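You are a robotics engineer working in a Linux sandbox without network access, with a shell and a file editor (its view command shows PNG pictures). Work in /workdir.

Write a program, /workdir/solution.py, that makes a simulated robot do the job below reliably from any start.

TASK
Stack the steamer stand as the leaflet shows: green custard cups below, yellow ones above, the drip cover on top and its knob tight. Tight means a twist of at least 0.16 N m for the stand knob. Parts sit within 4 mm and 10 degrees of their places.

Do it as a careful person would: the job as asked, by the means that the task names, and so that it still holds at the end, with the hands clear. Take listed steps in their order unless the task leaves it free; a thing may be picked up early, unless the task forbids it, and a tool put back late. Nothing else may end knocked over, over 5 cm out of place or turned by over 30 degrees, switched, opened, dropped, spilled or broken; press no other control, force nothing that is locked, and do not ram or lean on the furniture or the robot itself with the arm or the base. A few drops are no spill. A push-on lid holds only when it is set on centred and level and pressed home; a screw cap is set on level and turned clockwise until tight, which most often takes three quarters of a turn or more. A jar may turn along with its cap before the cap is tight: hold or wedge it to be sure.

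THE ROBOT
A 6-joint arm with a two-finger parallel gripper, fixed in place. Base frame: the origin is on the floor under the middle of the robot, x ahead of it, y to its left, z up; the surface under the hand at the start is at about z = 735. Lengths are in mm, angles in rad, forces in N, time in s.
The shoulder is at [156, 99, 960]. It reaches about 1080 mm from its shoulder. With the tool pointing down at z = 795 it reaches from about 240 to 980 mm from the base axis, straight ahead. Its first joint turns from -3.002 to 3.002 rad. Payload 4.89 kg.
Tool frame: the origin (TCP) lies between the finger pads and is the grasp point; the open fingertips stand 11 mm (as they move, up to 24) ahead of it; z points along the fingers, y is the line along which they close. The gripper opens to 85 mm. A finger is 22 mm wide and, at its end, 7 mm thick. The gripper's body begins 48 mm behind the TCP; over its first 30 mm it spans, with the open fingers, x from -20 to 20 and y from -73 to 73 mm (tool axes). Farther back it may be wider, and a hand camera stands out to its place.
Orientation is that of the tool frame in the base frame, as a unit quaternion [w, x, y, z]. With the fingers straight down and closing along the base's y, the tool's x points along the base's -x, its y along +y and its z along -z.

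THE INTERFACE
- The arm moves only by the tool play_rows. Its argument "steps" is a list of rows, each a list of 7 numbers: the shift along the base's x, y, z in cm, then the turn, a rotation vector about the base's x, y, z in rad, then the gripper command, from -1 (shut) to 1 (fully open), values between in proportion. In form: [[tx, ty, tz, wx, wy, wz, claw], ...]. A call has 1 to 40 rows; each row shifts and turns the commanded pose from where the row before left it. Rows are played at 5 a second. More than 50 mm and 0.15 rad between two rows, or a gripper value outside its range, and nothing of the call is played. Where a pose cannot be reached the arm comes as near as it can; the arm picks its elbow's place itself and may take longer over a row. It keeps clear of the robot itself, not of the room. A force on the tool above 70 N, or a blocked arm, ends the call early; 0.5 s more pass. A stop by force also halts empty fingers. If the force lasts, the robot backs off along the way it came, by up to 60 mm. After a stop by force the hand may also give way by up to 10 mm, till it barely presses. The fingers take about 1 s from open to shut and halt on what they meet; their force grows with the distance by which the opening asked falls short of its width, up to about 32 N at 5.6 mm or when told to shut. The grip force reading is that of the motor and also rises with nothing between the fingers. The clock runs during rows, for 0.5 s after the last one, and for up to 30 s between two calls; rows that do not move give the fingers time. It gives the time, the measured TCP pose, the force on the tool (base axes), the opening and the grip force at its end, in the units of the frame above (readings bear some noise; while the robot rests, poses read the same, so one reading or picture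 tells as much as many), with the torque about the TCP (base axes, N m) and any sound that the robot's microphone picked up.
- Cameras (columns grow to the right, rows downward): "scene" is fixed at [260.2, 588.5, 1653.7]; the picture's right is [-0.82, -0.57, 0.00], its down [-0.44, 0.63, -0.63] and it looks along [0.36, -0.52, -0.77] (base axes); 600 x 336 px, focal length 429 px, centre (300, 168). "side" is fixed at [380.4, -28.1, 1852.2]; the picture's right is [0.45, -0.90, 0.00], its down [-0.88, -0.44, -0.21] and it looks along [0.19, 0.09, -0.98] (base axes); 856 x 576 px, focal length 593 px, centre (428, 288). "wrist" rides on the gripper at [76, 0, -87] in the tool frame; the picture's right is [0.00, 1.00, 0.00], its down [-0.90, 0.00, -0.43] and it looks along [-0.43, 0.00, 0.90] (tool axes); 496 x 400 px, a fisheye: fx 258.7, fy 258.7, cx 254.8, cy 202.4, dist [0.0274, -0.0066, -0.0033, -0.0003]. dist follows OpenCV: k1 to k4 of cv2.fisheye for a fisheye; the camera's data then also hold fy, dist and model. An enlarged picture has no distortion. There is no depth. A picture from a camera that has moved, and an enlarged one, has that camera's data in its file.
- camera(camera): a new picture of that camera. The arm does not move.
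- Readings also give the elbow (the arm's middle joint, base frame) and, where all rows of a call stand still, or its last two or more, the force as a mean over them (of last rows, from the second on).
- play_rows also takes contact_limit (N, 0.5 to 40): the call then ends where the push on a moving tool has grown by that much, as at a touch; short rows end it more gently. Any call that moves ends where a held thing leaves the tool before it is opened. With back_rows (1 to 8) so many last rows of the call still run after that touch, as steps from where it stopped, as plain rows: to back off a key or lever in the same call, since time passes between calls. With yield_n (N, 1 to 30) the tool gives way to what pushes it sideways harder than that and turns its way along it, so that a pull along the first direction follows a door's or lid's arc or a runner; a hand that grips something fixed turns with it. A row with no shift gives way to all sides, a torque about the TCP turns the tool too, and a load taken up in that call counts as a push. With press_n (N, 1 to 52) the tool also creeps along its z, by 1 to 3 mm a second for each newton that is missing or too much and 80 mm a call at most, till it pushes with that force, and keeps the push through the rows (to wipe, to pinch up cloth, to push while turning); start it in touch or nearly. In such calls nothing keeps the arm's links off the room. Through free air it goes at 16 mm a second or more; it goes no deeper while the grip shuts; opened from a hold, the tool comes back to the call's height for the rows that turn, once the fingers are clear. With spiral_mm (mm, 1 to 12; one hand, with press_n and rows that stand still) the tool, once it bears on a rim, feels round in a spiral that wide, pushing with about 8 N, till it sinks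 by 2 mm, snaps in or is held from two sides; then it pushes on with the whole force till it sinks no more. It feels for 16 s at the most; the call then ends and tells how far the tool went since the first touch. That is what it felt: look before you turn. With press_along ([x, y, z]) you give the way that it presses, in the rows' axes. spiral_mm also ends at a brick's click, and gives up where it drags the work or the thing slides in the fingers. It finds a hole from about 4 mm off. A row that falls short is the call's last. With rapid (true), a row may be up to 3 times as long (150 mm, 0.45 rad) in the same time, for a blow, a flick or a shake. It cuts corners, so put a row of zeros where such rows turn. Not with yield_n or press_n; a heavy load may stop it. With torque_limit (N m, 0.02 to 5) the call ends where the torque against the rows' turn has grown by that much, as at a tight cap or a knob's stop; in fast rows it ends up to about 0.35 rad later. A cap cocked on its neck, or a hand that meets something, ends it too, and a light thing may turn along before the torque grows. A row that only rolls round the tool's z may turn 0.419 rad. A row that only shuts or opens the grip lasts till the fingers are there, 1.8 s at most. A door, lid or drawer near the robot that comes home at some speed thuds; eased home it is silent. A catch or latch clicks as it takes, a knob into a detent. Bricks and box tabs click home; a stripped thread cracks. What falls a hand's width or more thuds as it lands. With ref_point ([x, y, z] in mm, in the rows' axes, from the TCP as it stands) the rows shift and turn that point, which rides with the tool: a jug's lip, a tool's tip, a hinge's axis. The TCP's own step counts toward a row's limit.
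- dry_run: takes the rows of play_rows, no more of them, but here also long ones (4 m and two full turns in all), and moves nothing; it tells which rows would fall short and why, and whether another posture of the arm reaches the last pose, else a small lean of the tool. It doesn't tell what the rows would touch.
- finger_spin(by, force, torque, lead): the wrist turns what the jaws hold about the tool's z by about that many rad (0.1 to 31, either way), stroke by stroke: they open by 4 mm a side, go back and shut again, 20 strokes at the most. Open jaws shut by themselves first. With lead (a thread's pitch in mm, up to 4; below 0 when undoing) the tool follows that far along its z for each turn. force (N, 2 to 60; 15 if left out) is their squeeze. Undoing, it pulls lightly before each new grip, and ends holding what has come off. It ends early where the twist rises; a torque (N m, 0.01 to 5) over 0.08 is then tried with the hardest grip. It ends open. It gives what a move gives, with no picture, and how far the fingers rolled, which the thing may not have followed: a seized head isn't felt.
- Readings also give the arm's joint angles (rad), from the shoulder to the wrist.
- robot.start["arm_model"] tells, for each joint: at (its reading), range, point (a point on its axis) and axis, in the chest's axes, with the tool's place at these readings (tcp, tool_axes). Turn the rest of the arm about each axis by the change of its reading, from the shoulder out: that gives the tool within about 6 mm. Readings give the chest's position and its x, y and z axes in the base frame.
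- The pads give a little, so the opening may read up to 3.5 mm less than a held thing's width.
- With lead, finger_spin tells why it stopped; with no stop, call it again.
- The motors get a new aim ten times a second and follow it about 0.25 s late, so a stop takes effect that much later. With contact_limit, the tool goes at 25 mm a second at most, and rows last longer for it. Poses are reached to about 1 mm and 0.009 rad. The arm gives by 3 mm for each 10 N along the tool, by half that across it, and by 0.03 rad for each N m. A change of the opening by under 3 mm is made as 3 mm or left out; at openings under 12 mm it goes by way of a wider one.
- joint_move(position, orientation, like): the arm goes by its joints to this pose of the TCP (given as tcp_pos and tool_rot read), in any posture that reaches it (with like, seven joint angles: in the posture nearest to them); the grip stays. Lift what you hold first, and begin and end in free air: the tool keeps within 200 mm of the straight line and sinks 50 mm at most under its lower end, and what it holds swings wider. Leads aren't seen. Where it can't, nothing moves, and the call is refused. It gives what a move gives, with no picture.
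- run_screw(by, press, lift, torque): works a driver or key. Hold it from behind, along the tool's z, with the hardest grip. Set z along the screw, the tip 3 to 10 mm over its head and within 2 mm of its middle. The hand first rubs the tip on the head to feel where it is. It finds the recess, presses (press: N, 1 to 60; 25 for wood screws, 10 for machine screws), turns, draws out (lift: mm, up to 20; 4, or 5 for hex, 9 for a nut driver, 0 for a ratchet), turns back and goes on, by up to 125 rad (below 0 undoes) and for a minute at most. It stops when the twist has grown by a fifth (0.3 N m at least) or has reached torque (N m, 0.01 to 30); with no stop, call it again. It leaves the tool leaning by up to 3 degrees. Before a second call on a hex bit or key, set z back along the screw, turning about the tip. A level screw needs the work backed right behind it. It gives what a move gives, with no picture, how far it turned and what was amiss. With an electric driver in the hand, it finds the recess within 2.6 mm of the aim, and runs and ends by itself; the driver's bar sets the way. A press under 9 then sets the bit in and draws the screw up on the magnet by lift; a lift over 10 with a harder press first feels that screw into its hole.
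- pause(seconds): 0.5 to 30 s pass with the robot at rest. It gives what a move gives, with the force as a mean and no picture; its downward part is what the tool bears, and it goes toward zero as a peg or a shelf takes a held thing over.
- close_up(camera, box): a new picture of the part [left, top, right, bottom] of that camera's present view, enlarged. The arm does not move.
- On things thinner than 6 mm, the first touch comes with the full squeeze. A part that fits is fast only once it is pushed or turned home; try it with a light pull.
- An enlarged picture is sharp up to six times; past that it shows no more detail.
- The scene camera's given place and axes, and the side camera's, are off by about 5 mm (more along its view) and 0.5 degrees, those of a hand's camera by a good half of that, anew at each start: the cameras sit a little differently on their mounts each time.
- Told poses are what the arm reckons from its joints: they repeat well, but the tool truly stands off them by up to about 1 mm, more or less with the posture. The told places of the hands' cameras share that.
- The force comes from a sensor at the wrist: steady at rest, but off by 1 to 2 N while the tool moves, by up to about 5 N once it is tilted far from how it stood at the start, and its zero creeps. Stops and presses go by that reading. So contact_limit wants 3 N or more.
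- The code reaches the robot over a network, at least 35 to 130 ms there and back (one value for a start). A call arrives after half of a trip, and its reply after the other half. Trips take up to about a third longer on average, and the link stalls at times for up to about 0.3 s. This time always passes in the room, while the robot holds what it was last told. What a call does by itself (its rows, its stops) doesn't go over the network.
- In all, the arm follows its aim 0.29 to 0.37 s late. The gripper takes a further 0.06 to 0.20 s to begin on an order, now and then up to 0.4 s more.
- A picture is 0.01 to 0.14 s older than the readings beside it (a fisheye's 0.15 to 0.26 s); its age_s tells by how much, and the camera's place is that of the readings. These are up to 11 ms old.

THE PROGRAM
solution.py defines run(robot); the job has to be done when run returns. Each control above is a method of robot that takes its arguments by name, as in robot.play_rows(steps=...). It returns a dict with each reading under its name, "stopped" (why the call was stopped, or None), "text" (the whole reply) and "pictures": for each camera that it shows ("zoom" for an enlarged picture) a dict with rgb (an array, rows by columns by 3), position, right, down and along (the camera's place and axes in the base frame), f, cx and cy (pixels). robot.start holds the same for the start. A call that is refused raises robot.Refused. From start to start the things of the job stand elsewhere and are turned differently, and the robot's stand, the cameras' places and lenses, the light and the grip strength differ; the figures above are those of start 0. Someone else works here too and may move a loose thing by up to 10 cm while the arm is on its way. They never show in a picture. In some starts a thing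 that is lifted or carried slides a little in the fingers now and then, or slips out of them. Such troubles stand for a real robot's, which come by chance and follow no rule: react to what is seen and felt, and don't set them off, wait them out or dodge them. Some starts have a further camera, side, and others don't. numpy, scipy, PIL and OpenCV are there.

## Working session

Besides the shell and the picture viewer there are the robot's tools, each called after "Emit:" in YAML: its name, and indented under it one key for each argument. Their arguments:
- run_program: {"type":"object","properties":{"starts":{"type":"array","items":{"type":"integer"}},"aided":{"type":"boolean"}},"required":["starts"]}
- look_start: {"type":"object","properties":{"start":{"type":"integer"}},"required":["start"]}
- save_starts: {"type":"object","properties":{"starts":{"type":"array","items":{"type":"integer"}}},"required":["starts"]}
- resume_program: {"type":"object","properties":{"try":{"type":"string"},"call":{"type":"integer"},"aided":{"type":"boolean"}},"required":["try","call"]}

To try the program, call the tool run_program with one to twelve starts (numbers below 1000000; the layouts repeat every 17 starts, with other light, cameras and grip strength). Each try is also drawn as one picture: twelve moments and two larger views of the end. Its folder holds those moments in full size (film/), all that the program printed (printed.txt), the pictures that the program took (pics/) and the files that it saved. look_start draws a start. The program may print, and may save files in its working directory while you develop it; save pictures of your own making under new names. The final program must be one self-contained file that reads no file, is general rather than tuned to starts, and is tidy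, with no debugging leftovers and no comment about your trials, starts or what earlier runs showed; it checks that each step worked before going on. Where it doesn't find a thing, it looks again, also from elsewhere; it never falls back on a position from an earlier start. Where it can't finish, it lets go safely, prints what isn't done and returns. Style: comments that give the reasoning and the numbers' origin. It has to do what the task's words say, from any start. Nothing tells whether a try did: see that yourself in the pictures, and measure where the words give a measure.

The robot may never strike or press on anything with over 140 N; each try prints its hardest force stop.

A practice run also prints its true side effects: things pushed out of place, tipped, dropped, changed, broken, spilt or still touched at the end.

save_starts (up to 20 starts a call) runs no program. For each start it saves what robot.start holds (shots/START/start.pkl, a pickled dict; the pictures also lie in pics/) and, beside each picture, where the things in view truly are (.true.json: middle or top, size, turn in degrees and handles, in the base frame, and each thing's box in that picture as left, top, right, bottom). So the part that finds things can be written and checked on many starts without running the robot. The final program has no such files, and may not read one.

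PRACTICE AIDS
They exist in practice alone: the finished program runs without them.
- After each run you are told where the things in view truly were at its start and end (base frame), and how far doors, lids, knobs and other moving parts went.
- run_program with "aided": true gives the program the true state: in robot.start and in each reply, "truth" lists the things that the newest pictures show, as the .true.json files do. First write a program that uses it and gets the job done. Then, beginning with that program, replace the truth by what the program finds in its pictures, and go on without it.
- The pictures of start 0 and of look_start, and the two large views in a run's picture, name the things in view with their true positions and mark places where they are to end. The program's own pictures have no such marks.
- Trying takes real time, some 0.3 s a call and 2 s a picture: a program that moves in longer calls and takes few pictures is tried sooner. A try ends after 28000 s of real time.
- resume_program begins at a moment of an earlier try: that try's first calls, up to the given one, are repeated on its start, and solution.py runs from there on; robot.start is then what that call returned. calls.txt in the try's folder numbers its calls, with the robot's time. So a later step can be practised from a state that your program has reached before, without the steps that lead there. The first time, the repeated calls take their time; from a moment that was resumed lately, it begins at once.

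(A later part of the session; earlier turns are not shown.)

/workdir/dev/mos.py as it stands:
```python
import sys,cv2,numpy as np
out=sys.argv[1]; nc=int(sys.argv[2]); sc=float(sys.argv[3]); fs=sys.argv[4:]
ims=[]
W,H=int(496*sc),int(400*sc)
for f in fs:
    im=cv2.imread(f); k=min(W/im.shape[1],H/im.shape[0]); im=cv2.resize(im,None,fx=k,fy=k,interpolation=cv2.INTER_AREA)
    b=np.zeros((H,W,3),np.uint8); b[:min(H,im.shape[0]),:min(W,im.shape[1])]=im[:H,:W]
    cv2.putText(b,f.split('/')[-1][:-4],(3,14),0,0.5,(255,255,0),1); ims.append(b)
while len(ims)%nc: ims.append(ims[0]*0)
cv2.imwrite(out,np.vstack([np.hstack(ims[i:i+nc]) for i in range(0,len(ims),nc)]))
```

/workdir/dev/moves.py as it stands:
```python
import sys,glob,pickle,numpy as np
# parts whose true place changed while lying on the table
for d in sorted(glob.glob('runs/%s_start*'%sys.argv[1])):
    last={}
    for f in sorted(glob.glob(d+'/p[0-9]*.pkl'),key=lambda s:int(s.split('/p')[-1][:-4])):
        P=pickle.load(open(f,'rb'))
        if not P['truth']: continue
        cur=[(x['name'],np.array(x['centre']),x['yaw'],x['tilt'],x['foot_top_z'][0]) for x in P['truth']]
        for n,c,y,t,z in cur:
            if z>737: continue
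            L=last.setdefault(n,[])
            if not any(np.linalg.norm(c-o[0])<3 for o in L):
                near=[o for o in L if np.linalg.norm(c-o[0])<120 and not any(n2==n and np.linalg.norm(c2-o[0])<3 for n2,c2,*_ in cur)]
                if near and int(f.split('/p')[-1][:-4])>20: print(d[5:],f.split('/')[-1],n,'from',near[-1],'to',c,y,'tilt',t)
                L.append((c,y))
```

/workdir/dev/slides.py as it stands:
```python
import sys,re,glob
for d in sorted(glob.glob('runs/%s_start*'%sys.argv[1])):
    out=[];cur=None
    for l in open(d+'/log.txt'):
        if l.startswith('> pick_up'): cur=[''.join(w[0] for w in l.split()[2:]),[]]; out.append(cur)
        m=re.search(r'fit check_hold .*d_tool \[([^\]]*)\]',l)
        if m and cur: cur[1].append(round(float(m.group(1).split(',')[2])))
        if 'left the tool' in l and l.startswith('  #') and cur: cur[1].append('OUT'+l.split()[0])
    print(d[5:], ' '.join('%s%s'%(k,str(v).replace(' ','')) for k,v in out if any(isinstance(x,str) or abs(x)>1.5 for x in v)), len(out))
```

Emit:
run_program:
  starts: [6,7,8,9,10,11,12,13,14,15,16,4]
  aided: true

```text
start 6: the program ran to its end; ended at 674 s after 406 calls; force stops 0; side effects: none; picture: runs/010_start6/film.png
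truly, at the start (base frame, mm): steamer stand foot middle [630.0, -100.0, 810.0], turned -90.0 degrees; short spacer middle [391.0, -226.0, 745.0], turned 65.0 degrees; cup tier middle [534.0, 80.0, 744.0], turned -93.0 degrees; green custard cup middle [479.0, 237.0, 750.0], turned 21.0 degrees; green custard cup middle [770.0, -101.0, 750.0], turned 147.0 degrees; green custard cup middle [719.0, -519.0, 750.0], turned -113.0 degrees; green custard cup middle [736.0, -434.0, 750.0], turned -122.0 degrees; long spacer middle [645.0, -425.0, 750.0], turned 29.0 degrees; cup tier middle [736.0, 104.0, 744.0], turned -74.0 degrees; yellow custard cup middle [410.0, -95.0, 750.0], turned 17.0 degrees; yellow custard cup middle [515.0, -130.0, 750.0], turned 75.0 degrees; yellow custard cup middle [644.0, -507.0, 750.0], turned -172.0 degrees; yellow custard cup middle [477.0, -249.0, 750.0], turned -46.0 degrees; short spacer middle [547.0, -481.0, 745.0], turned -20.0 degrees; drip cover middle [677.0, -276.0, 750.0], turned -91.0 degrees; stand knob middle [398.0, -332.0, 749.0], turned 14.0 degrees
truly, at the end (base frame, mm): steamer stand foot middle [630.0, -100.0, 810.0], turned -90.0 degrees; short spacer middle [630.0, -100.0, 759.0], turned 89.0 degrees; cup tier middle [630.0, -100.0, 778.0], turned -90.0 degrees; green custard cup middle [665.0, -65.0, 773.0], turned -141.0 degrees; green custard cup middle [665.0, -136.0, 773.0], turned -73.0 degrees; green custard cup middle [594.0, -135.0, 773.0], turned -34.0 degrees; green custard cup middle [595.0, -64.0, 773.0], turned -137.0 degrees; long spacer middle [631.0, -100.0, 802.0], turned 56.0 degrees; cup tier middle [630.0, -100.0, 826.0], turned -90.0 degrees; yellow custard cup middle [666.0,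 -65.0, 821.0], turned -91.0 degrees; yellow custard cup middle [667.0, -136.0, 821.0], turned -160.0 degrees; yellow custard cup middle [596.0, -136.0, 821.0], turned -88.0 degrees; yellow custard cup middle [595.0, -65.0, 821.0], turned -55.0 degrees; short spacer middle [631.0, -100.0, 845.0], turned 13.0 degrees; drip cover middle [630.0, -100.0, 859.0], turned -78.0 degrees; stand knob middle [630.0, -100.0, 889.0], turned 165.0 degrees
The stand is stacked and its knob is tight.

start 7: the program ran to its end; ended at 716 s after 395 calls; force stops 0; side effects: none; picture: runs/010_start7/film.png
truly, at the start (base frame, mm): steamer stand foot middle [401.0, 334.0, 810.0], turned -48.0 degrees; short spacer middle [460.0, 457.0, 745.0], turned -8.0 degrees; cup tier middle [176.0, 425.0, 744.0], turned 96.0 degrees; green custard cup middle [320.0, 532.0, 750.0], turned 18.0 degrees; green custard cup middle [82.0, 730.0, 750.0], turned 174.0 degrees; green custard cup middle [541.0, 477.0, 750.0], turned 155.0 degrees; green custard cup middle [704.0, 153.0, 750.0], turned 16.0 degrees; long spacer middle [510.0, 166.0, 750.0], turned -16.0 degrees; cup tier middle [461.0, 669.0, 744.0], turned -39.0 degrees; yellow custard cup middle [252.0, 663.0, 750.0], turned 174.0 degrees; yellow custard cup middle [304.0, 821.0, 750.0], turned 76.0 degrees; yellow custard cup middle [761.0, 228.0, 750.0], turned -129.0 degrees; yellow custard cup middle [814.0, 446.0, 750.0], turned 159.0 degrees; short spacer middle [371.0, 496.0, 745.0], turned 23.0 degrees; drip cover middle [668.0, 363.0, 750.0], turned 70.0 degrees; stand knob middle [440.0, 143.0, 749.0], turned 69.0 degrees
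truly, at the end (base frame, mm): steamer stand foot middle [401.0, 333.0, 810.0], turned -48.0 degrees; short spacer middle [401.0, 334.0, 759.0], turned -9.0 degrees; cup tier middle [401.0, 333.0, 778.0], turned 41.0 degrees; green custard cup middle [352.0, 337.0, 773.0], turned -83.0 degrees; green custard cup middle [398.0, 283.0, 773.0], turned 170.0 degrees; green custard cup middle [451.0, 331.0, 773.0], turned -68.0 degrees; green custard cup middle [404.0, 384.0, 773.0], turned -90.0 degrees; long spacer middle [402.0, 334.0, 802.0], turned 12.0 degrees; cup tier middle [402.0, 333.0, 826.0], turned -50.0 degrees; yellow custard cup middle [452.0, 330.0, 821.0], turned -86.0 degrees; yellow custard cup middle [397.0, 284.0, 821.0], turned 86.0 degrees; yellow custard cup middle [352.0, 338.0, 821.0], turned -154.0 degrees; yellow custard cup middle [406.0, 384.0, 821.0], turned 23.0 degrees; short spacer middle [402.0, 333.0, 845.0], turned 11.0 degrees; drip cover middle [402.0, 334.0, 859.0], turned 82.0 degrees; stand knob middle [401.0, 333.0, 889.0], turned -155.0 degrees
The stand is stacked and its knob is tight.

start 8: the program ran to its end; ended at 742 s after 460 calls; force stops 0; side effects: none; picture: runs/010_start8/film.png
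truly, at the start (base frame, mm): steamer stand foot middle [465.0, 525.0, 810.0], turned -45.0 degrees; short spacer middle [551.0, 337.0, 745.0], turned 92.0 degrees; cup tier middle [259.0, 395.0, 744.0], turned 19.0 degrees; green custard cup middle [319.0, 870.0, 750.0], turned -174.0 degrees; green custard cup middle [148.0, 567.0, 750.0], turned -41.0 degrees; green custard cup middle [649.0, 101.0, 750.0], turned 80.0 degrees; green custard cup middle [623.0, 255.0, 750.0], turned -76.0 degrees; long spacer middle [401.0, 145.0, 750.0], turned -25.0 degrees; cup tier middle [407.0, 717.0, 744.0], turned 134.0 degrees; yellow custard cup middle [231.0, 663.0, 750.0], turned -145.0 degrees; yellow custard cup middle [99.0, 664.0, 750.0], turned -58.0 degrees; yellow custard cup middle [380.0, 261.0, 750.0], turned -83.0 degrees; yellow custard cup middle [707.0, 169.0, 750.0], turned -93.0 degrees; short spacer middle [610.0, 564.0, 745.0], turned -6.0 degrees; drip cover middle [646.0, 417.0, 750.0], turned -46.0 degrees; stand knob middle [837.0, 253.0, 749.0], turned 83.0 degrees
truly, at the end (base frame, mm): steamer stand foot middle [465.0, 525.0, 810.0], turned -45.0 degrees; short spacer middle [466.0, 526.0, 845.0], turned 111.0 degrees; cup tier middle [465.0, 525.0, 778.0], turned 45.0 degrees; green custard cup middle [465.0, 575.0, 773.0], turned 20.0 degrees; green custard cup middle [415.0, 526.0, 773.0], turned -119.0 degrees; green custard cup middle [466.0, 474.0, 773.0], turned 163.0 degrees; green custard cup middle [516.0, 526.0, 773.0], turned 82.0 degrees; long spacer middle [465.0, 525.0, 802.0], turned 9.0 degrees; cup tier middle [465.0, 525.0, 826.0], turned 135.0 degrees; yellow custard cup middle [515.0, 525.0, 821.0], turned -42.0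 degrees; yellow custard cup middle [466.0, 575.0, 821.0], turned 125.0 degrees; yellow custard cup middle [416.0, 525.0, 821.0], turned -115.0 degrees; yellow custard cup middle [466.0, 474.0, 821.0], turned -18.0 degrees; short spacer middle [465.0, 526.0, 759.0], turned -4.0 degrees; drip cover middle [465.0, 525.0, 859.0], turned -30.0 degrees; stand knob middle [465.0, 525.0, 889.0], turned -127.0 degrees
Beginning the step anew, as the short spacer isn't as it was seen.
Beginning the step anew, as the stand isn't where it was.
The stand is stacked and its knob is tight.

start 9: the program ran to its end; ended at 682 s after 415 calls; force stops 0; side effects: none; picture: runs/010_start9/film.png
truly, at the start (base frame, mm): steamer stand foot middle [556.0, 570.0, 810.0], turned -48.0 degrees; short spacer middle [615.0, 359.0, 745.0], turned -10.0 degrees; cup tier middle [313.0, 618.0, 744.0], turned -45.0 degrees; green custard cup middle [338.0, 793.0, 750.0], turned -96.0 degrees; green custard cup middle [269.0, 406.0, 750.0], turned -179.0 degrees; green custard cup middle [578.0, 293.0, 750.0], turned -5.0 degrees; green custard cup middle [728.0, 279.0, 750.0], turned 119.0 degrees; long spacer middle [721.0, 174.0, 750.0], turned 30.0 degrees; cup tier middle [463.0, 725.0, 744.0], turned -45.0 degrees; yellow custard cup middle [237.0, 774.0, 750.0], turned -43.0 degrees; yellow custard cup middle [389.0, 885.0, 750.0], turned -179.0 degrees; yellow custard cup middle [413.0, 480.0, 750.0], turned 54.0 degrees; yellow custard cup middle [645.0, 207.0, 750.0], turned 173.0 degrees; short spacer middle [387.0, 396.0, 745.0], turned 158.0 degrees; drip cover middle [718.0, 475.0, 750.0], turned -48.0 degrees; stand knob middle [466.0, 335.0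, 749.0], turned -173.0 degrees
truly, at the end (base frame, mm): steamer stand foot middle [556.0, 570.0, 810.0], turned -48.0 degrees; short spacer middle [556.0, 570.0, 759.0], turned -3.0 degrees; cup tier middle [556.0, 570.0, 826.0], turned -48.0 degrees; green custard cup middle [558.0, 620.0, 773.0], turned 98.0 degrees; green custard cup middle [554.0, 521.0, 773.0], turned -153.0 degrees; green custard cup middle [606.0, 569.0, 773.0], turned 145.0 degrees; green custard cup middle [506.0, 573.0, 773.0], turned 95.0 degrees; long spacer middle [557.0, 571.0, 802.0], turned 64.0 degrees; cup tier middle [556.0, 570.0, 778.0], turned -47.0 degrees; yellow custard cup middle [554.0, 520.0, 821.0], turned -35.0 degrees; yellow custard cup middle [558.0, 620.0, 821.0], turned 16.0 degrees; yellow custard cup middle [606.0, 567.0, 821.0], turned 178.0 degrees; yellow custard cup middle [506.0, 573.0, 821.0], turned 150.0 degrees; short spacer middle [556.0, 571.0, 845.0], turned 159.0 degrees; drip cover middle [556.0, 570.0, 859.0], turned -37.0 degrees; stand knob middle [556.0, 570.0, 889.0], turned -41.0 degrees
The stand is stacked and its knob is tight.

start 10: the program ran to its end; ended at 605 s after 376 calls; force stops 0; side effects: none; picture: runs/010_start10/film.png
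truly, at the start (base frame, mm): steamer stand foot middle [586.0, 432.0, 810.0], turned -45.0 degrees; short spacer middle [901.0, 327.0, 745.0], turned -159.0 degrees; cup tier middle [302.0, 369.0, 744.0], turned 72.0 degrees; green custard cup middle [354.0, 580.0, 750.0], turned -26.0 degrees; green custard cup middle [300.0, 773.0, 750.0], turned 78.0 degrees; green custard cup middle [908.0, 146.0, 750.0], turned 46.0 degrees; green custard cup middle [581.0, 133.0, 750.0], turned -63.0 degrees; long spacer middle [438.0, 268.0, 750.0], turned 27.0 degrees; cup tier middle [556.0, 660.0, 744.0], turned 55.0 degrees; yellow custard cup middle [463.0, 537.0, 750.0], turned -60.0 degrees; yellow custard cup middle [229.0, 520.0, 750.0], turned -114.0 degrees; yellow custard cup middle [582.0, 255.0, 750.0], turned 101.0 degrees; yellow custard cup middle [965.0, 358.0, 750.0], turned -101.0 degrees; short spacer middle [830.0, 156.0, 745.0], turned 94.0 degrees; drip cover middle [783.0, 378.0, 750.0], turned -47.0 degrees; stand knob middle [774.0, 180.0, 749.0], turned -60.0 degrees
truly, at the end (base frame, mm): steamer stand foot middle [586.0, 432.0, 810.0], turned -45.0 degrees; short spacer middle [803.0, 259.0, 746.0], turned 165.0 degrees; cup tier middle [586.0, 432.0, 826.0], turned 43.0 degrees; green custard cup middle [635.0, 432.0, 773.0], turned 91.0 degrees; green custard cup middle [586.0, 481.0, 773.0], turned -83.0 degrees; green custard cup middle [586.0, 382.0, 773.0], turned 124.0 degrees; green custard cup middle [535.0, 432.0, 773.0], turned -74.0 degrees; long spacer middle [586.0, 433.0, 802.0], turned 35.0 degrees; cup tier middle [586.0, 432.0, 778.0], turned 45.0 degrees; yellow custard cup middle [637.0, 430.0, 821.0], turned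 109.0 degrees; yellow custard cup middle [588.0, 482.0, 821.0], turned 83.0 degrees; yellow custard cup middle [536.0, 433.0, 821.0], turned 76.0 degrees; yellow custard cup middle [585.0, 382.0, 821.0], turned -39.0 degrees; short spacer middle [586.0, 432.0, 759.0], turned 105.0 degrees; drip cover middle [783.0, 378.0, 750.0], turned -47.0 degrees; stand knob middle [774.0, 180.0, 749.0], turned -60.0 degrees
Beginning the step anew, as the short spacer isn't between the fingers.
Beginning the step anew, as a move fell short (stopped in row 7: the held thing left the tool; the commanded pose is now the measured one).
Beginning the step anew, as the short spacer isn't as it was seen.
Beginning the step anew, as the short spacer isn't as it was seen.
Beginning the step anew, as the short spacer isn't as it was seen.
Beginning the step anew, as the short spacer isn't as it was seen.
Beginning the step anew, as the short spacer isn't as it was seen.
Beginning the step anew, as the short spacer isn't as it was seen.
Beginning the step anew, as the short spacer isn't as it was seen.
Gave up, as the short spacer isn't as it was seen. Not done: setting the short spacer, setting the drip cover, setting the knob, tightening the knob.

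start 11: the program ran to its end; ended at 888 s after 490 calls; force stops 0; side effects: none; picture: runs/010_start11/film.png
truly, at the start (base frame, mm): steamer stand foot middle [450.0, -171.0, 810.0], turned 162.0 degrees; short spacer middle [855.0, -124.0, 745.0], turned 111.0 degrees; cup tier middle [425.0, 53.0, 744.0], turned 127.0 degrees; green custard cup middle [605.0, 230.0, 750.0], turned -124.0 degrees; green custard cup middle [861.0, 223.0, 750.0], turned 53.0 degrees; green custard cup middle [538.0, -331.0, 750.0], turned 4.0 degrees; green custard cup middle [479.0, -534.0, 750.0], turned -179.0 degrees; long spacer middle [429.0, -290.0, 750.0], turned -177.0 degrees; cup tier middle [714.0, 41.0, 744.0], turned 162.0 degrees; yellow custard cup middle [517.0, 316.0, 750.0], turned -23.0 degrees; yellow custard cup middle [522.0, 231.0, 750.0], turned -119.0 degrees; yellow custard cup middle [616.0, -390.0, 750.0], turned -2.0 degrees; yellow custard cup middle [828.0, -351.0, 750.0], turned -144.0 degrees; short spacer middle [716.0, -326.0, 745.0], turned 108.0 degrees; drip cover middle [702.0, -179.0, 750.0], turned -180.0 degrees; stand knob middle [550.0, -538.0, 749.0], turned 15.0 degrees
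truly, at the end (base frame, mm): steamer stand foot middle [450.0, -169.0, 810.0], turned 162.0 degrees; short spacer middle [450.0, -169.0, 845.0], turned 94.0 degrees; cup tier middle [450.0, -170.0, 778.0], turned 72.0 degrees; green custard cup middle [495.0, -147.0, 773.0], turned 61.0 degrees; green custard cup middle [406.0, -192.0, 773.0], turned 63.0 degrees; green custard cup middle [473.0, -215.0, 773.0], turned 158.0 degrees; green custard cup middle [427.0, -124.0, 773.0], turned 170.0 degrees; long spacer middle [451.0, -169.0, 802.0], turned -130.0 degrees; cup tier middle [450.0, -169.0, 826.0], turned 161.0 degrees; yellow custard cup middle [406.0, -192.0, 821.0], turned -28.0 degrees; yellow custard cup middle [495.0, -146.0, 821.0], turned 65.0 degrees; yellow custard cup middle [473.0, -214.0, 821.0], turned 143.0 degrees; yellow custard cup middle [428.0, -124.0, 821.0], turned 175.0 degrees; short spacer middle [451.0, -170.0, 759.0], turned 116.0 degrees; drip cover middle [450.0, -170.0, 859.0], turned 173.0 degrees; stand knob middle [450.0, -169.0, 889.0], turned 149.0 degrees
Beginning the step anew, as the yellow cup isn't as it was seen.
Beginning the step anew, as the stand isn't where it was.
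Beginning the step anew, as the stand isn't where it was.
Beginning the step anew, as the stand isn't where it was.
The stand is stacked and its knob is tight.

start 12: the program ran to its end; ended at 763 s after 443 calls; force stops 0; side effects: none; picture: runs/010_start12/film.png
truly, at the start (base frame, mm): steamer stand foot middle [700.0, 458.0, 810.0], turned 35.0 degrees; short spacer middle [711.0, 610.0, 745.0], turned 73.0 degrees; cup tier middle [358.0, 386.0, 744.0], turned -138.0 degrees; green custard cup middle [268.0, 520.0, 750.0], turned -156.0 degrees; green custard cup middle [339.0, 711.0, 750.0], turned 38.0 degrees; green custard cup middle [492.0, 339.0, 750.0], turned -46.0 degrees; green custard cup middle [561.0, 216.0, 750.0], turned 124.0 degrees; long spacer middle [929.0, 175.0, 750.0], turned 33.0 degrees; cup tier middle [520.0, 640.0, 744.0], turned -52.0 degrees; yellow custard cup middle [403.0, 528.0, 750.0], turned -134.0 degrees; yellow custard cup middle [469.0, 501.0, 750.0], turned -139.0 degrees; yellow custard cup middle [597.0, 374.0, 750.0], turned -150.0 degrees; yellow custard cup middle [873.0, 69.0, 750.0], turned 172.0 degrees; short spacer middle [729.0, 176.0, 745.0], turned 94.0 degrees; drip cover middle [991.0, 322.0, 750.0], turned -171.0 degrees; stand knob middle [616.0, 270.0, 749.0], turned 109.0 degrees
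truly, at the end (base frame, mm): steamer stand foot middle [700.0, 458.0, 810.0], turned 34.0 degrees; short spacer middle [700.0, 458.0, 759.0], turned 54.0 degrees; cup tier middle [700.0, 458.0, 826.0], turned -146.0 degrees; green custard cup middle [708.0, 506.0, 773.0], turned 36.0 degrees; green custard cup middle [691.0, 408.0, 773.0], turned 48.0 degrees; green custard cup middle [749.0, 449.0, 773.0], turned 89.0 degrees; green custard cup middle [651.0, 468.0, 773.0], turned 91.0 degrees; long spacer middle [700.0, 458.0, 802.0], turned 44.0 degrees; cup tier middle [700.0, 458.0, 778.0], turned -56.0 degrees; yellow custard cup middle [708.0, 507.0, 821.0], turned 70.0 degrees; yellow custard cup middle [650.0, 468.0, 821.0], turned -170.0 degrees; yellow custard cup middle [749.0, 450.0, 821.0], turned -17.0 degrees; yellow custard cup middle [691.0, 409.0, 821.0], turned -115.0 degrees; short spacer middle [700.0, 459.0, 845.0], turned 114.0 degrees; drip cover middle [699.0, 458.0, 859.0], turned -159.0 degrees; stand knob middle [700.0, 458.0, 889.0], turned -120.0 degrees
The stand is stacked and its knob is tight.

start 13: the program ran to its end; ended at 615 s after 381 calls; force stops 0; side effects: none; picture: runs/010_start13/film.png
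truly, at the start (base frame, mm): steamer stand foot middle [440.0, -405.0, 810.0], turned 106.0 degrees; short spacer middle [659.0, -724.0, 745.0], turned 141.0 degrees; cup tier middle [500.0, -207.0, 744.0], turned -93.0 degrees; green custard cup middle [743.0, -127.0, 750.0], turned -155.0 degrees; green custard cup middle [819.0, 34.0, 750.0], turned -9.0 degrees; green custard cup middle [556.0, -771.0, 750.0], turned 133.0 degrees; green custard cup middle [500.0, -575.0, 750.0], turned 108.0 degrees; long spacer middle [620.0, -373.0, 750.0], turned 130.0 degrees; cup tier middle [765.0, -299.0, 744.0], turned 96.0 degrees; yellow custard cup middle [652.0, 45.0, 750.0], turned 171.0 degrees; yellow custard cup middle [516.0, -51.0, 750.0], turned 7.0 degrees; yellow custard cup middle [799.0, -562.0, 750.0], turned 6.0 degrees; yellow custard cup middle [751.0, -471.0, 750.0], turned 76.0 degrees; short spacer middle [349.0, -720.0, 745.0], turned 106.0 degrees; drip cover middle [666.0, -602.0, 750.0], turned 86.0 degrees; stand knob middle [532.0, -683.0, 749.0], turned -93.0 degrees
truly, at the end (base frame, mm): steamer stand foot middle [440.0, -405.0, 810.0], turned 106.0 degrees; short spacer middle [589.0, -687.0, 746.0], turned 33.0 degrees; cup tier middle [440.0, -405.0, 778.0], turned -74.0 degrees; green custard cup middle [416.0, -448.0, 773.0], turned -85.0 degrees; green custard cup middle [464.0, -360.0, 773.0], turned -130.0 degrees; green custard cup middle [396.0, -380.0, 773.0], turned 158.0 degrees; green custard cup middle [484.0, -429.0, 773.0], turned -56.0 degrees; long spacer middle [441.0, -405.0, 802.0], turned 119.0 degrees; cup tier middle [440.0, -405.0, 826.0], turned 105.0 degrees; yellow custard cup middle [465.0, -362.0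, 821.0], turned 49.0 degrees; yellow custard cup middle [415.0, -448.0, 821.0], turned 79.0 degrees; yellow custard cup middle [396.0, -380.0, 821.0], turned 9.0 degrees; yellow custard cup middle [483.0, -429.0, 821.0], turned -103.0 degrees; short spacer middle [440.0, -406.0, 759.0], turned 117.0 degrees; drip cover middle [666.0, -602.0, 750.0], turned 86.0 degrees; stand knob middle [532.0, -683.0, 749.0], turned -93.0 degrees
Beginning the step anew, as a move fell short (stopped in row 5: the held thing left the tool; the commanded pose is now the measured one).
Beginning the step anew, as the short spacer isn't as it was seen.
Beginning the step anew, as the short spacer isn't as it was seen.
Beginning the step anew, as the short spacer isn't as it was seen.
Beginning the step anew, as the short spacer isn't as it was seen.
Beginning the step anew, as the short spacer isn't as it was seen.
Gave up, as the short spacer isn't as it was seen. Not done: setting the short spacer, setting the drip cover, setting the knob, tightening the knob.

start 14: the program ran to its end; ended at 521 s after 328 calls; force stops 0; side effects: none; picture: runs/010_start14/film.png
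truly, at the start (base frame, mm): steamer stand foot middle [489.0, 364.0, 810.0], turned -133.0 degrees; short spacer middle [524.0, 77.0, 745.0], turned 136.0 degrees; cup tier middle [368.0, 490.0, 744.0], turned -46.0 degrees; green custard cup middle [250.0, 641.0, 750.0], turned -48.0 degrees; green custard cup middle [373.0, 248.0, 750.0], turned -91.0 degrees; green custard cup middle [880.0, 188.0, 750.0], turned -133.0 degrees; green custard cup middle [416.0, 167.0, 750.0], turned 95.0 degrees; long spacer middle [610.0, 511.0, 750.0], turned -149.0 degrees; cup tier middle [470.0, 651.0, 744.0], turned -50.0 degrees; yellow custard cup middle [183.0, 576.0, 750.0], turned 25.0 degrees; yellow custard cup middle [433.0, 853.0, 750.0], turned 127.0 degrees; yellow custard cup middle [541.0, 198.0, 750.0], turned 173.0 degrees; yellow custard cup middle [653.0, 234.0, 750.0], turned 101.0 degrees; short spacer middle [575.0, 464.0, 745.0], turned 135.0 degrees; drip cover middle [715.0, 395.0, 750.0], turned -52.0 degrees; stand knob middle [776.0, 154.0, 749.0], turned -40.0 degrees
truly, at the end (base frame, mm): steamer stand foot middle [489.0, 364.0, 810.0], turned -133.0 degrees; short spacer middle [524.0, 77.0, 745.0], turned 136.0 degrees; cup tier middle [489.0, 364.0, 778.0], turned -43.0 degrees; green custard cup middle [487.0, 414.0, 773.0], turned 152.0 degrees; green custard cup middle [540.0, 366.0, 773.0], turned 62.0 degrees; green custard cup middle [491.0, 314.0, 773.0], turned -58.0 degrees; green custard cup middle [439.0, 362.0, 773.0], turned 82.0 degrees; long spacer middle [489.0, 364.0, 802.0], turned -156.0 degrees; cup tier middle [489.0, 364.0, 826.0], turned -39.0 degrees; yellow custard cup middle [484.0, 415.0, 820.0], turned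 -136.0 degrees; yellow custard cup middle [528.0, 609.0, 750.0], turned -42.0 degrees; yellow custard cup middle [539.0, 369.0, 821.0], turned -21.0 degrees; yellow custard cup middle [438.0, 360.0, 821.0], turned 86.0 degrees; short spacer middle [489.0, 365.0, 759.0], turned 134.0 degrees; drip cover middle [715.0, 395.0, 750.0], turned -52.0 degrees; stand knob middle [776.0, 154.0, 749.0], turned -40.0 degrees
Beginning the step anew, as a move fell short (stopped in row 8: the held thing left the tool; the commanded pose is now the measured one).
Beginning the step anew, as the yellow cup isn't as it was seen.
Beginning the step anew, as the yellow cup isn't as it was seen.
Beginning the step anew, as the yellow cup isn't as it was seen.
Beginning the step anew, as the yellow cup isn't as it was seen.
Beginning the step anew, as the yellow cup isn't as it was seen.
Gave up, as the yellow cup isn't as it was seen. Not done: setting the yellow cup, setting the short spacer, setting the drip cover, setting the knob, tightening the knob.

start 15: the program ran to its end; ended at 700 s after 427 calls; force stops 0; side effects: none; picture: runs/010_start15/film.png
truly, at the start (base frame, mm): steamer stand foot middle [636.0, -3.0, 810.0], turned -92.0 degrees; short spacer middle [696.0, -308.0, 745.0], turned 133.0 degrees; cup tier middle [392.0, 104.0, 744.0], turned -121.0 degrees; green custard cup middle [520.0, 374.0, 750.0], turned -150.0 degrees; green custard cup middle [608.0, 125.0, 750.0], turned 62.0 degrees; green custard cup middle [686.0, -401.0, 750.0], turned -46.0 degrees; green custard cup middle [377.0, -278.0, 750.0], turned -133.0 degrees; long spacer middle [596.0, -362.0, 750.0], turned -2.0 degrees; cup tier middle [747.0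, 193.0, 744.0], turned 176.0 degrees; yellow custard cup middle [850.0, 360.0, 750.0], turned 36.0 degrees; yellow custard cup middle [767.0, 32.0, 750.0], turned 73.0 degrees; yellow custard cup middle [487.0, -81.0, 750.0], turned 118.0 degrees; yellow custard cup middle [848.0, -409.0, 750.0], turned 47.0 degrees; short spacer middle [921.0, -231.0, 745.0], turned 32.0 degrees; drip cover middle [687.0, -181.0, 750.0], turned -97.0 degrees; stand knob middle [534.0, -329.0, 749.0], turned -141.0 degrees
truly, at the end (base frame, mm): steamer stand foot middle [636.0, -3.0, 810.0], turned -92.0 degrees; short spacer middle [637.0, -3.0, 759.0], turned 162.0 degrees; cup tier middle [636.0, -3.0, 826.0], turned -92.0 degrees; green custard cup middle [673.0, 31.0, 773.0], turned 34.0 degrees; green custard cup middle [670.0, -39.0, 773.0], turned -129.0 degrees; green custard cup middle [602.0, 35.0, 773.0], turned -61.0 degrees; green custard cup middle [599.0, -37.0, 773.0], turned -40.0 degrees; long spacer middle [636.0, -3.0, 802.0], turned 33.0 degrees; cup tier middle [636.0, -3.0, 778.0], turned 178.0 degrees; yellow custard cup middle [673.0, 31.0, 821.0], turned -128.0 degrees; yellow custard cup middle [670.0, -39.0, 821.0], turned -157.0 degrees; yellow custard cup middle [602.0, 34.0, 821.0], turned 88.0 degrees; yellow custard cup middle [600.0, -36.0, 821.0], turned 115.0 degrees; short spacer middle [636.0, -3.0, 845.0], turned -1.0 degrees; drip cover middle [636.0, -2.0, 859.0], turned -81.0 degrees; stand knob middle [636.0, -3.0, 889.0], turned 15.0 degrees
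The stand is stacked and its knob is tight.

start 16: the program ran to its end; ended at 882 s after 538 calls; force stops 0; side effects: none; picture: runs/010_start16/film.png
truly, at the start (base frame, mm): steamer stand foot middle [230.0, 554.0, 810.0], turned -42.0 degrees; short spacer middle [595.0, 608.0, 745.0], turned -29.0 degrees; cup tier middle [289.0, 333.0, 744.0], turned 32.0 degrees; green custard cup middle [387.0, 895.0, 750.0], turned 43.0 degrees; green custard cup middle [67.0, 738.0, 750.0], turned -101.0 degrees; green custard cup middle [411.0, 227.0, 750.0], turned -77.0 degrees; green custard cup middle [480.0, 307.0, 750.0], turned -122.0 degrees; long spacer middle [541.0, 616.0, 750.0], turned 34.0 degrees; cup tier middle [378.0, 660.0, 744.0], turned -37.0 degrees; yellow custard cup middle [243.0, 806.0, 750.0], turned 79.0 degrees; yellow custard cup middle [157.0, 705.0, 750.0], turned 138.0 degrees; yellow custard cup middle [609.0, 211.0, 750.0], turned 105.0 degrees; yellow custard cup middle [403.0, 487.0, 750.0], turned -127.0 degrees; short spacer middle [719.0, 323.0, 745.0], turned -54.0 degrees; drip cover middle [646.0, 480.0, 750.0], turned -45.0 degrees; stand knob middle [489.0, 61.0, 749.0], turned -150.0 degrees
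truly, at the end (base frame, mm): steamer stand foot middle [230.0, 554.0, 810.0], turned -43.0 degrees; short spacer middle [230.0, 554.0, 759.0], turned -1.0 degrees; cup tier middle [230.0, 554.0, 826.0], turned 44.0 degrees; green custard cup middle [230.0, 503.0, 773.0], turned 62.0 degrees; green custard cup middle [230.0, 604.0, 773.0], turned 82.0 degrees; green custard cup middle [180.0, 553.0, 773.0], turned -99.0 degrees; green custard cup middle [280.0, 554.0, 773.0], turned 28.0 degrees; long spacer middle [230.0, 554.0, 802.0], turned 56.0 degrees; cup tier middle [230.0, 554.0, 778.0], turned -44.0 degrees; yellow custard cup middle [229.0, 503.0, 821.0], turned 88.0 degrees; yellow custard cup middle [230.0, 603.0, 821.0], turned -34.0 degrees; yellow custard cup middle [180.0, 554.0, 821.0], turned 84.0 degrees; yellow custard cup middle [281.0, 552.0, 821.0], turned -1.0 degrees; short spacer middle [230.0, 553.0, 845.0], turned -13.0 degrees; drip cover middle [229.0, 554.0, 859.0], turned -15.0 degrees; stand knob middle [230.0, 554.0, 889.0], turned 37.0 degrees
The stand is stacked and its knob is tight.

start 4: the program ran to its end; ended at 1116 s after 605 calls; force stops 0; side effects: none; picture: runs/010_start4/film.png
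truly, at the start (base frame, mm): steamer stand foot middle [571.0, 655.0, 810.0], turned -50.0 degrees; short spacer middle [369.0, 519.0, 745.0], turned 18.0 degrees; cup tier middle [270.0, 606.0, 744.0], turned -46.0 degrees; green custard cup middle [300.0, 835.0, 750.0], turned -42.0 degrees; green custard cup middle [322.0, 462.0, 750.0], turned 67.0 degrees; green custard cup middle [669.0, 201.0, 750.0], turned 142.0 degrees; green custard cup middle [470.0, 222.0, 750.0], turned -129.0 degrees; long spacer middle [490.0, 286.0, 750.0], turned 140.0 degrees; cup tier middle [400.0, 750.0, 744.0], turned -44.0 degrees; yellow custard cup middle [223.0, 796.0, 750.0], turned -108.0 degrees; yellow custard cup middle [348.0, 962.0, 750.0], turned 34.0 degrees; yellow custard cup middle [464.0, 482.0, 750.0], turned -16.0 degrees; yellow custard cup middle [877.0, 465.0, 750.0], turned 106.0 degrees; short spacer middle [509.0, 348.0, 745.0], turned 112.0 degrees; drip cover middle [696.0, 518.0, 750.0], turned 126.0 degrees; stand knob middle [448.0, 401.0, 749.0], turned 19.0 degrees
truly, at the end (base frame, mm): steamer stand foot middle [571.0, 655.0, 810.0], turned -50.0 degrees; short spacer middle [571.0, 656.0, 759.0], turned 4.0 degrees; cup tier middle [571.0, 655.0, 826.0], turned -50.0 degrees; green custard cup middle [567.0, 605.0, 773.0], turned -33.0 degrees; green custard cup middle [576.0, 705.0, 773.0], turned -87.0 degrees; green custard cup middle [520.0, 659.0, 773.0], turned 120.0 degrees; green custard cup middle [620.0, 651.0, 773.0], turned 22.0 degrees; long spacer middle [572.0, 655.0, 802.0], turned 154.0 degrees; cup tier middle [571.0, 655.0, 778.0], turned -50.0 degrees; yellow custard cup middle [566.0, 605.0, 821.0], turned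 -104.0 degrees; yellow custard cup middle [348.0, 962.0, 750.0], turned 34.0 degrees; yellow custard cup middle [576.0, 705.0, 821.0], turned -161.0 degrees; yellow custard cup middle [621.0, 650.0, 820.0], turned -111.0 degrees; short spacer middle [509.0, 348.0, 745.0], turned 112.0 degrees; drip cover middle [696.0, 518.0, 750.0], turned 126.0 degrees; stand knob middle [448.0, 401.0, 749.0], turned 19.0 degrees
Beginning the step anew, as a move fell short (stopped in row 5: the held thing left the tool; the commanded pose is now the measured one).
Beginning the step anew, as no yellow cup is in sight.
Beginning the step anew, as no yellow cup is in sight.
Beginning the step anew, as no yellow cup is in sight.
Beginning the step anew, as no yellow cup is in sight.
Beginning the step anew, as no yellow cup is in sight.
Beginning the step anew, as no yellow cup is in sight.
Gave up, as no yellow cup is in sight. Not done: setting the yellow cup, setting the short spacer, setting the drip cover, setting the knob, tightening the knob.
```

```bash
cd /workdir && python3 dev/slides.py 010; python3 dev/moves.py 010 | grep -v "tilt 0$" | cut -c1-200; for s in 10 13 14 4; do echo == $s; grep -B7 -A1 "^  #.*left the tool" runs/010_start$s/log.txt | grep -v close_up | sed 's/play_rows //; s/, /,/g' | cut -c1-190; done
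```

```text
010_start10 ss[0,'OUT#59'] ct[0,3] 22
010_start11 gc[1,0,2] yc[2,0,1] k[0,0,-11] 19
010_start12 gc[0,0,2] 18
010_start13 gc[0,4,0] ss[0,'OUT#344'] 21
010_start14 ct[0,5] gc[0,0,6] yc[0,'OUT#291'] 18
010_start15 ss[4] 17
010_start16 gc[0,0,2] 16
010_start4 gc[0,4,0] gc[0,4,0] yc['OUT#270'] 19
010_start6  15
010_start7 gc[0,0,2] ct[0,2] yc[0,2,1] 15
010_start8  18
010_start9 yc[0,6,1] 16
010_start10 p062.pkl short spacer from (array([869., 233., 745.]), -159.0) to [803. 259. 746.] 165.0 tilt 90
010_start13 p347.pkl short spacer from (array([ 531., -610.,  745.]), 137.0) to [ 589. -687.  746.] 33.0 tilt 90
== 10
  #56 2  t=120 [868.4,232.8,763.9] F [0.1,0.3,0.9] M [-0.04,0.0,0.01] op 22.0 22.7 j6 -0.197 (2s) 
  #57 5  t=121 [869.5,231.9,818.6] F [0.3,0.2,-0.4] M [-0.01,0.03,0.0] op 22.0 22.5 j6 -0.206 (2s) 
> check_hold
    fit check_hold short spacer q=0.99 n=78 [868.9,232.2,790.8] yaw 18.8 tilt 0.5 d_tool [0.3,0.7,-0.3] [-0.0,0.0,-0.0] TRUE short spacer [869.0,232.0,800.0] yaw -158.0 tilt 0 z [790.0,810.0
> thread 14.0
> hover_over_post 14.0 0.7
  #59 23  t=124 [757.1,337.4,829.6] F [0.5,-0.1,0.1] M [0.03,0.07,-0.01] op 13.3 0.1 j6 -0.197 (2s) stopped in row 7: the held thing left the tool; the commanded pose is now the measured one
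!! TROUBLE in travel a move fell short (stopped in row 7: the held thing left the tool; the commanded pose is now the measured one)
== 13
  #341 2  t=542 [531.3,-610.5,763.2] F [0.1,0.0,0.5] M [0.02,0.0,0.03] op 21.6 20.3 j6 -0.202 (2s) 
  #342 5  t=543 [531.2,-609.9,818.7] F [0.1,0.1,-0.3] M [0.01,0.02,0.01] op 21.6 20.5 j6 -0.201 (2s) 
> check_hold
    fit check_hold short spacer q=0.99 n=75 [530.6,-609.3,790.8] yaw -50.8 tilt 0.6 d_tool [-0.0,0.3,-0.5] [-0.0,-0.1,0.0] TRUE short spacer [530.0,-609.0,800.0] yaw 138.0 tilt 1 z [790.0,81
> thread 100.0
> hover_over_post 100.0 -0.8
  #344 17  t=545 [513.1,-561.7,896.8] F [0.3,-0.2,-0.1] M [0.06,0.03,0.01] op 14.0 0.0 j6 -0.209 (2s) stopped in row 5: the held thing left the tool; the commanded pose is now the measured o
!! TROUBLE in travel a move fell short (stopped in row 5: the held thing left the tool; the commanded pose is now the measured one)
== 14
    fit still_there yellow cup q=0.99 n=124 [391.9,728.3,734.5] yaw 0.0 tilt 0.0 d_tool [-0.4,-0.1,0.2] [-0.0,-0.0,-0.0] TRUE yellow custa [391.0,728.0,750.0] yaw 126.0 tilt 0 z [735.0,765.0
  #288 2  t=470 [391.4,728.2,773.1] F [0.0,0.5,0.5] M [-0.09,-0.05,-0.04] op 47.6 20.1 j6 -0.195 (2s) 
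  #289 5  t=471 [391.9,727.8,827.7] F [0.0,0.2,-0.8] M [-0.06,-0.03,-0.08] op 47.6 20.9 j6 -0.202 (2s) 
> check_hold
    fit check_hold yellow cup q=0.88 n=84 [392.3,727.9,788.9] yaw 67.6 tilt 1.7 d_tool [-0.5,-0.2,0.4] [-0.0,-1.4,-0.0] TRUE yellow custa [391.0,727.0,804.0] yaw 126.0 tilt 0 z [789.0,820.0]
> set_cup 71.0
  #291 26  t=474 [457.8,596.2,845.6] F [0.0,0.0,-0.1] M [-0.04,-0.03,-0.06] op 40.3 0.0 j6 -0.545 (2s) stopped in row 8: the held thing left the tool; the commanded pose is now the measured 
!! TROUBLE in travel a move fell short (stopped in row 8: the held thing left the tool; the commanded pose is now the measured one)
== 4
    fit measure yellow cup q=0.98 n=118 [769.6,368.3,734.9] yaw 0.0 tilt 0.0 d_tool [3.1,0.9,0.2] [0.0,-0.0,-0.0] TRUE yellow custa [770.0,368.0,750.0] yaw 102.0 tilt 0 z [735.0,765.0]
  #266 2  t=445 [769.6,368.3,807.6] F [1.2,-0.1,0.3] M [0.01,0.19,0.0] op 62.1 0.0 j6 -0.197 (1s) 
  #267 7 {'contact_limit': 5.0} t=447 [769.8,368.3,772.7] F [1.4,0.2,-0.9] M [-0.03,0.22,0.01] op 62.1 0.1 j6 -0.201 (1s) 
> still_there yellow cup 
    fit still_there yellow cup q=0.99 n=123 [769.6,368.5,734.2] yaw 0.0 tilt 0.0 d_tool [-0.0,0.2,0.8] [0.0,-0.0,0.0] TRUE yellow custa [770.0,368.0,750.0] yaw 102.0 tilt 0 z [735.0,765.0]
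  #269 2  t=450 [769.8,368.3,772.9] F [1.3,0.4,-0.4] M [-0.05,0.2,0.0] op 48.0 24.5 j6 -0.201 (2s) 
  #270 5  t=451 [769.8,368.2,828.0] F [1.3,0.1,-0.4] M [-0.01,0.22,0.0] op 39.7 0.4 j6 -0.199 (2s) stopped in row 5: the held thing left the tool; the commanded pose is now the measured one
!! TROUBLE in pick_up a move fell short (stopped in row 5: the held thing left the tool; the commanded pose is now the measured one)
```

```bash
cd /workdir && grep "fit measure" runs/010_start14/log.txt | tail -4 | cut -c1-230;  grep "fit measure" runs/010_start13/log.txt | tail -2 | cut -c1-230; ls runs/010_start14/f3*.jpg | tail -3; ls runs/010_start13/f3*.jpg | tail -1; ls runs/010_start10/f3*.jpg | tail -1; grep -A1 "TROUBLE" runs/010_start8/log.txt runs/010_start11/log.txt | grep -v "^--" | cut -c1-150 | head -0; for s in 8 11; do grep -B5 "TROUBLE.*stand" runs/010_start$s/log.txt | grep -v close_up | sed 's/play_rows //; s/, /,/g' | cut -c1-210; done; python3 dev/mos.py v/m.png 3 1 $(ls runs/010_start14/f3*.jpg | tail -1) $(ls runs/010_start13/f3*.jpg | tail -1) $(ls runs/010_start10/f3*.jpg | tail -1)
```

```text
    fit measure yellow cup q=0.37 n=44 [526.4, 604.2, 734.3] yaw -0.0 tilt 0.0 d_tool [2.7, -1.5, 0.5] [-0.0, 0.0, 0.0] TRUE yellow custa [528.0, 609.0, 750.0] yaw -42.0 tilt 180 z [735.0, 765.0]
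    fit measure green cup q=0.23 n=27 [523.5, 606.1, 734.8] yaw -0.0 tilt 0.0 d_tool [2.9, 1.9, 0.0] [-0.0, -0.0, 0.0] TRUE yellow custa [528.0, 609.0, 750.0] yaw -42.0 tilt 180 z [735.0, 765.0]
    fit measure yellow cup q=0.40 n=48 [526.8, 604.2, 734.1] yaw -0.0 tilt 0.0 d_tool [2.3, -1.3, 0.7] [-0.0, 0.0, 0.0] TRUE yellow custa [528.0, 609.0, 750.0] yaw -42.0 tilt 180 z [735.0, 765.0]
    fit measure green cup q=0.17 n=21 [523.9, 605.8, 734.8] yaw 0.0 tilt 0.0 d_tool [2.7, 1.9, 0.1] [-0.0, -0.0, -0.0] TRUE yellow custa [528.0, 609.0, 750.0] yaw -42.0 tilt 180 z [735.0, 765.0]
    fit measure short spacer q=0.30 n=36 [588.6, -688.3, 735.4] yaw -0.0 tilt 0.0 d_tool [1.1, -1.4, -0.2] [0.0, 0.0, 0.0] TRUE short spacer [589.0, -687.0, 746.0] yaw 33.0 tilt 90 z [732.0, 760.0]
    fit measure knob q=0.26 n=29 [590.3, -680.4, 736.5] yaw 0.0 tilt 0.0 d_tool [-3.7, 5.1, -1.2] [0.0, -0.0, -0.0] TRUE short spacer [589.0, -687.0, 746.0] yaw 33.0 tilt 90 z [732.0, 760.0]
runs/010_start14/f313.jpg
runs/010_start14/f320.jpg
runs/010_start14/f327.jpg
runs/010_start13/f380.jpg
runs/010_start10/f375.jpg
  #87 21 {'contact_limit': 7} t=154 [466.8,525.4,899.2] F [-1.4,1.1,-1.1] M [0.05,0.08,-0.01] op 24.0 38.3 j6 -0.59 (2s) stopped in row 4: the force on the tool changed by as much as was asked; the commanded po
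  #88 3  t=156 [467.3,524.2,900.0] F [-3.5,2.7,-2.0] M [0.05,0.01,0.01] op 24.0 38.3 j6 -0.319 (2s) 
  #89 21 {'contact_limit': 7} t=157 [467.1,524.7,899.1] F [-1.8,2.4,-0.9] M [0.08,-0.01,0.03] op 24.0 37.6 j6 -0.323 (2s) stopped in row 4: the force on the tool changed by as much as was asked; the commanded p
  #90 2  t=158 [468.0,524.4,933.4] F [0.0,-0.4,-1.5] M [0.03,0.01,0.01] op 24.0 38.3 j6 -0.305 (1s) 
> lose_stand
!! TROUBLE in lose_stand the stand isn't where it was
> check_hold
    fit check_hold knob q=0.83 n=84 [454.0,-181.8,890.5] yaw 110.1 tilt 18.1 d_tool [11.6,0.4,-10.6] [-0.1,18.0,0.0] TRUE stand knob [450.0,-171.0,895.0] yaw 172.0 tilt 0 z [880.0,909.0]
  #349 2  t=611 [451.0,-171.9,929.9] F [-0.2,0.7,0.4] M [-0.11,0.01,-0.04] op 31.7 25.0 j6 -2.644 (5s) 
> lose_stand
!! TROUBLE in lose_stand the stand isn't where it was
--
> check_hold
    fit check_hold knob q=0.90 n=92 [451.2,-169.1,884.0] yaw 110.1 tilt 1.8 d_tool [-0.6,-0.1,0.1] [-0.2,-1.7,0.0] TRUE stand knob [451.0,-170.0,899.0] yaw 172.0 tilt 3 z [883.0,914.0]
  #378 2  t=661 [451.2,-170.1,940.3] F [0.0,0.7,0.2] M [-0.11,0.03,-0.04] op 31.7 26.2 j6 -2.644 (1s) 
> lose_stand
!! TROUBLE in lose_stand the stand isn't where it was
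--
> check_hold
    fit check_hold knob q=0.89 n=93 [450.8,-169.4,883.7] yaw 109.5 tilt 0.6 d_tool [-0.0,-0.1,-0.2] [-0.1,-0.5,0.0] TRUE stand knob [450.0,-170.0,898.0] yaw 171.0 tilt 2 z [883.0,914.0]
  #407 2  t=707 [450.7,-171.0,939.7] F [-0.3,0.6,0.0] M [-0.1,-0.02,-0.04] op 31.7 25.5 j6 -2.651 (3s) 
> lose_stand
!! TROUBLE in lose_stand the stand isn't where it was
```

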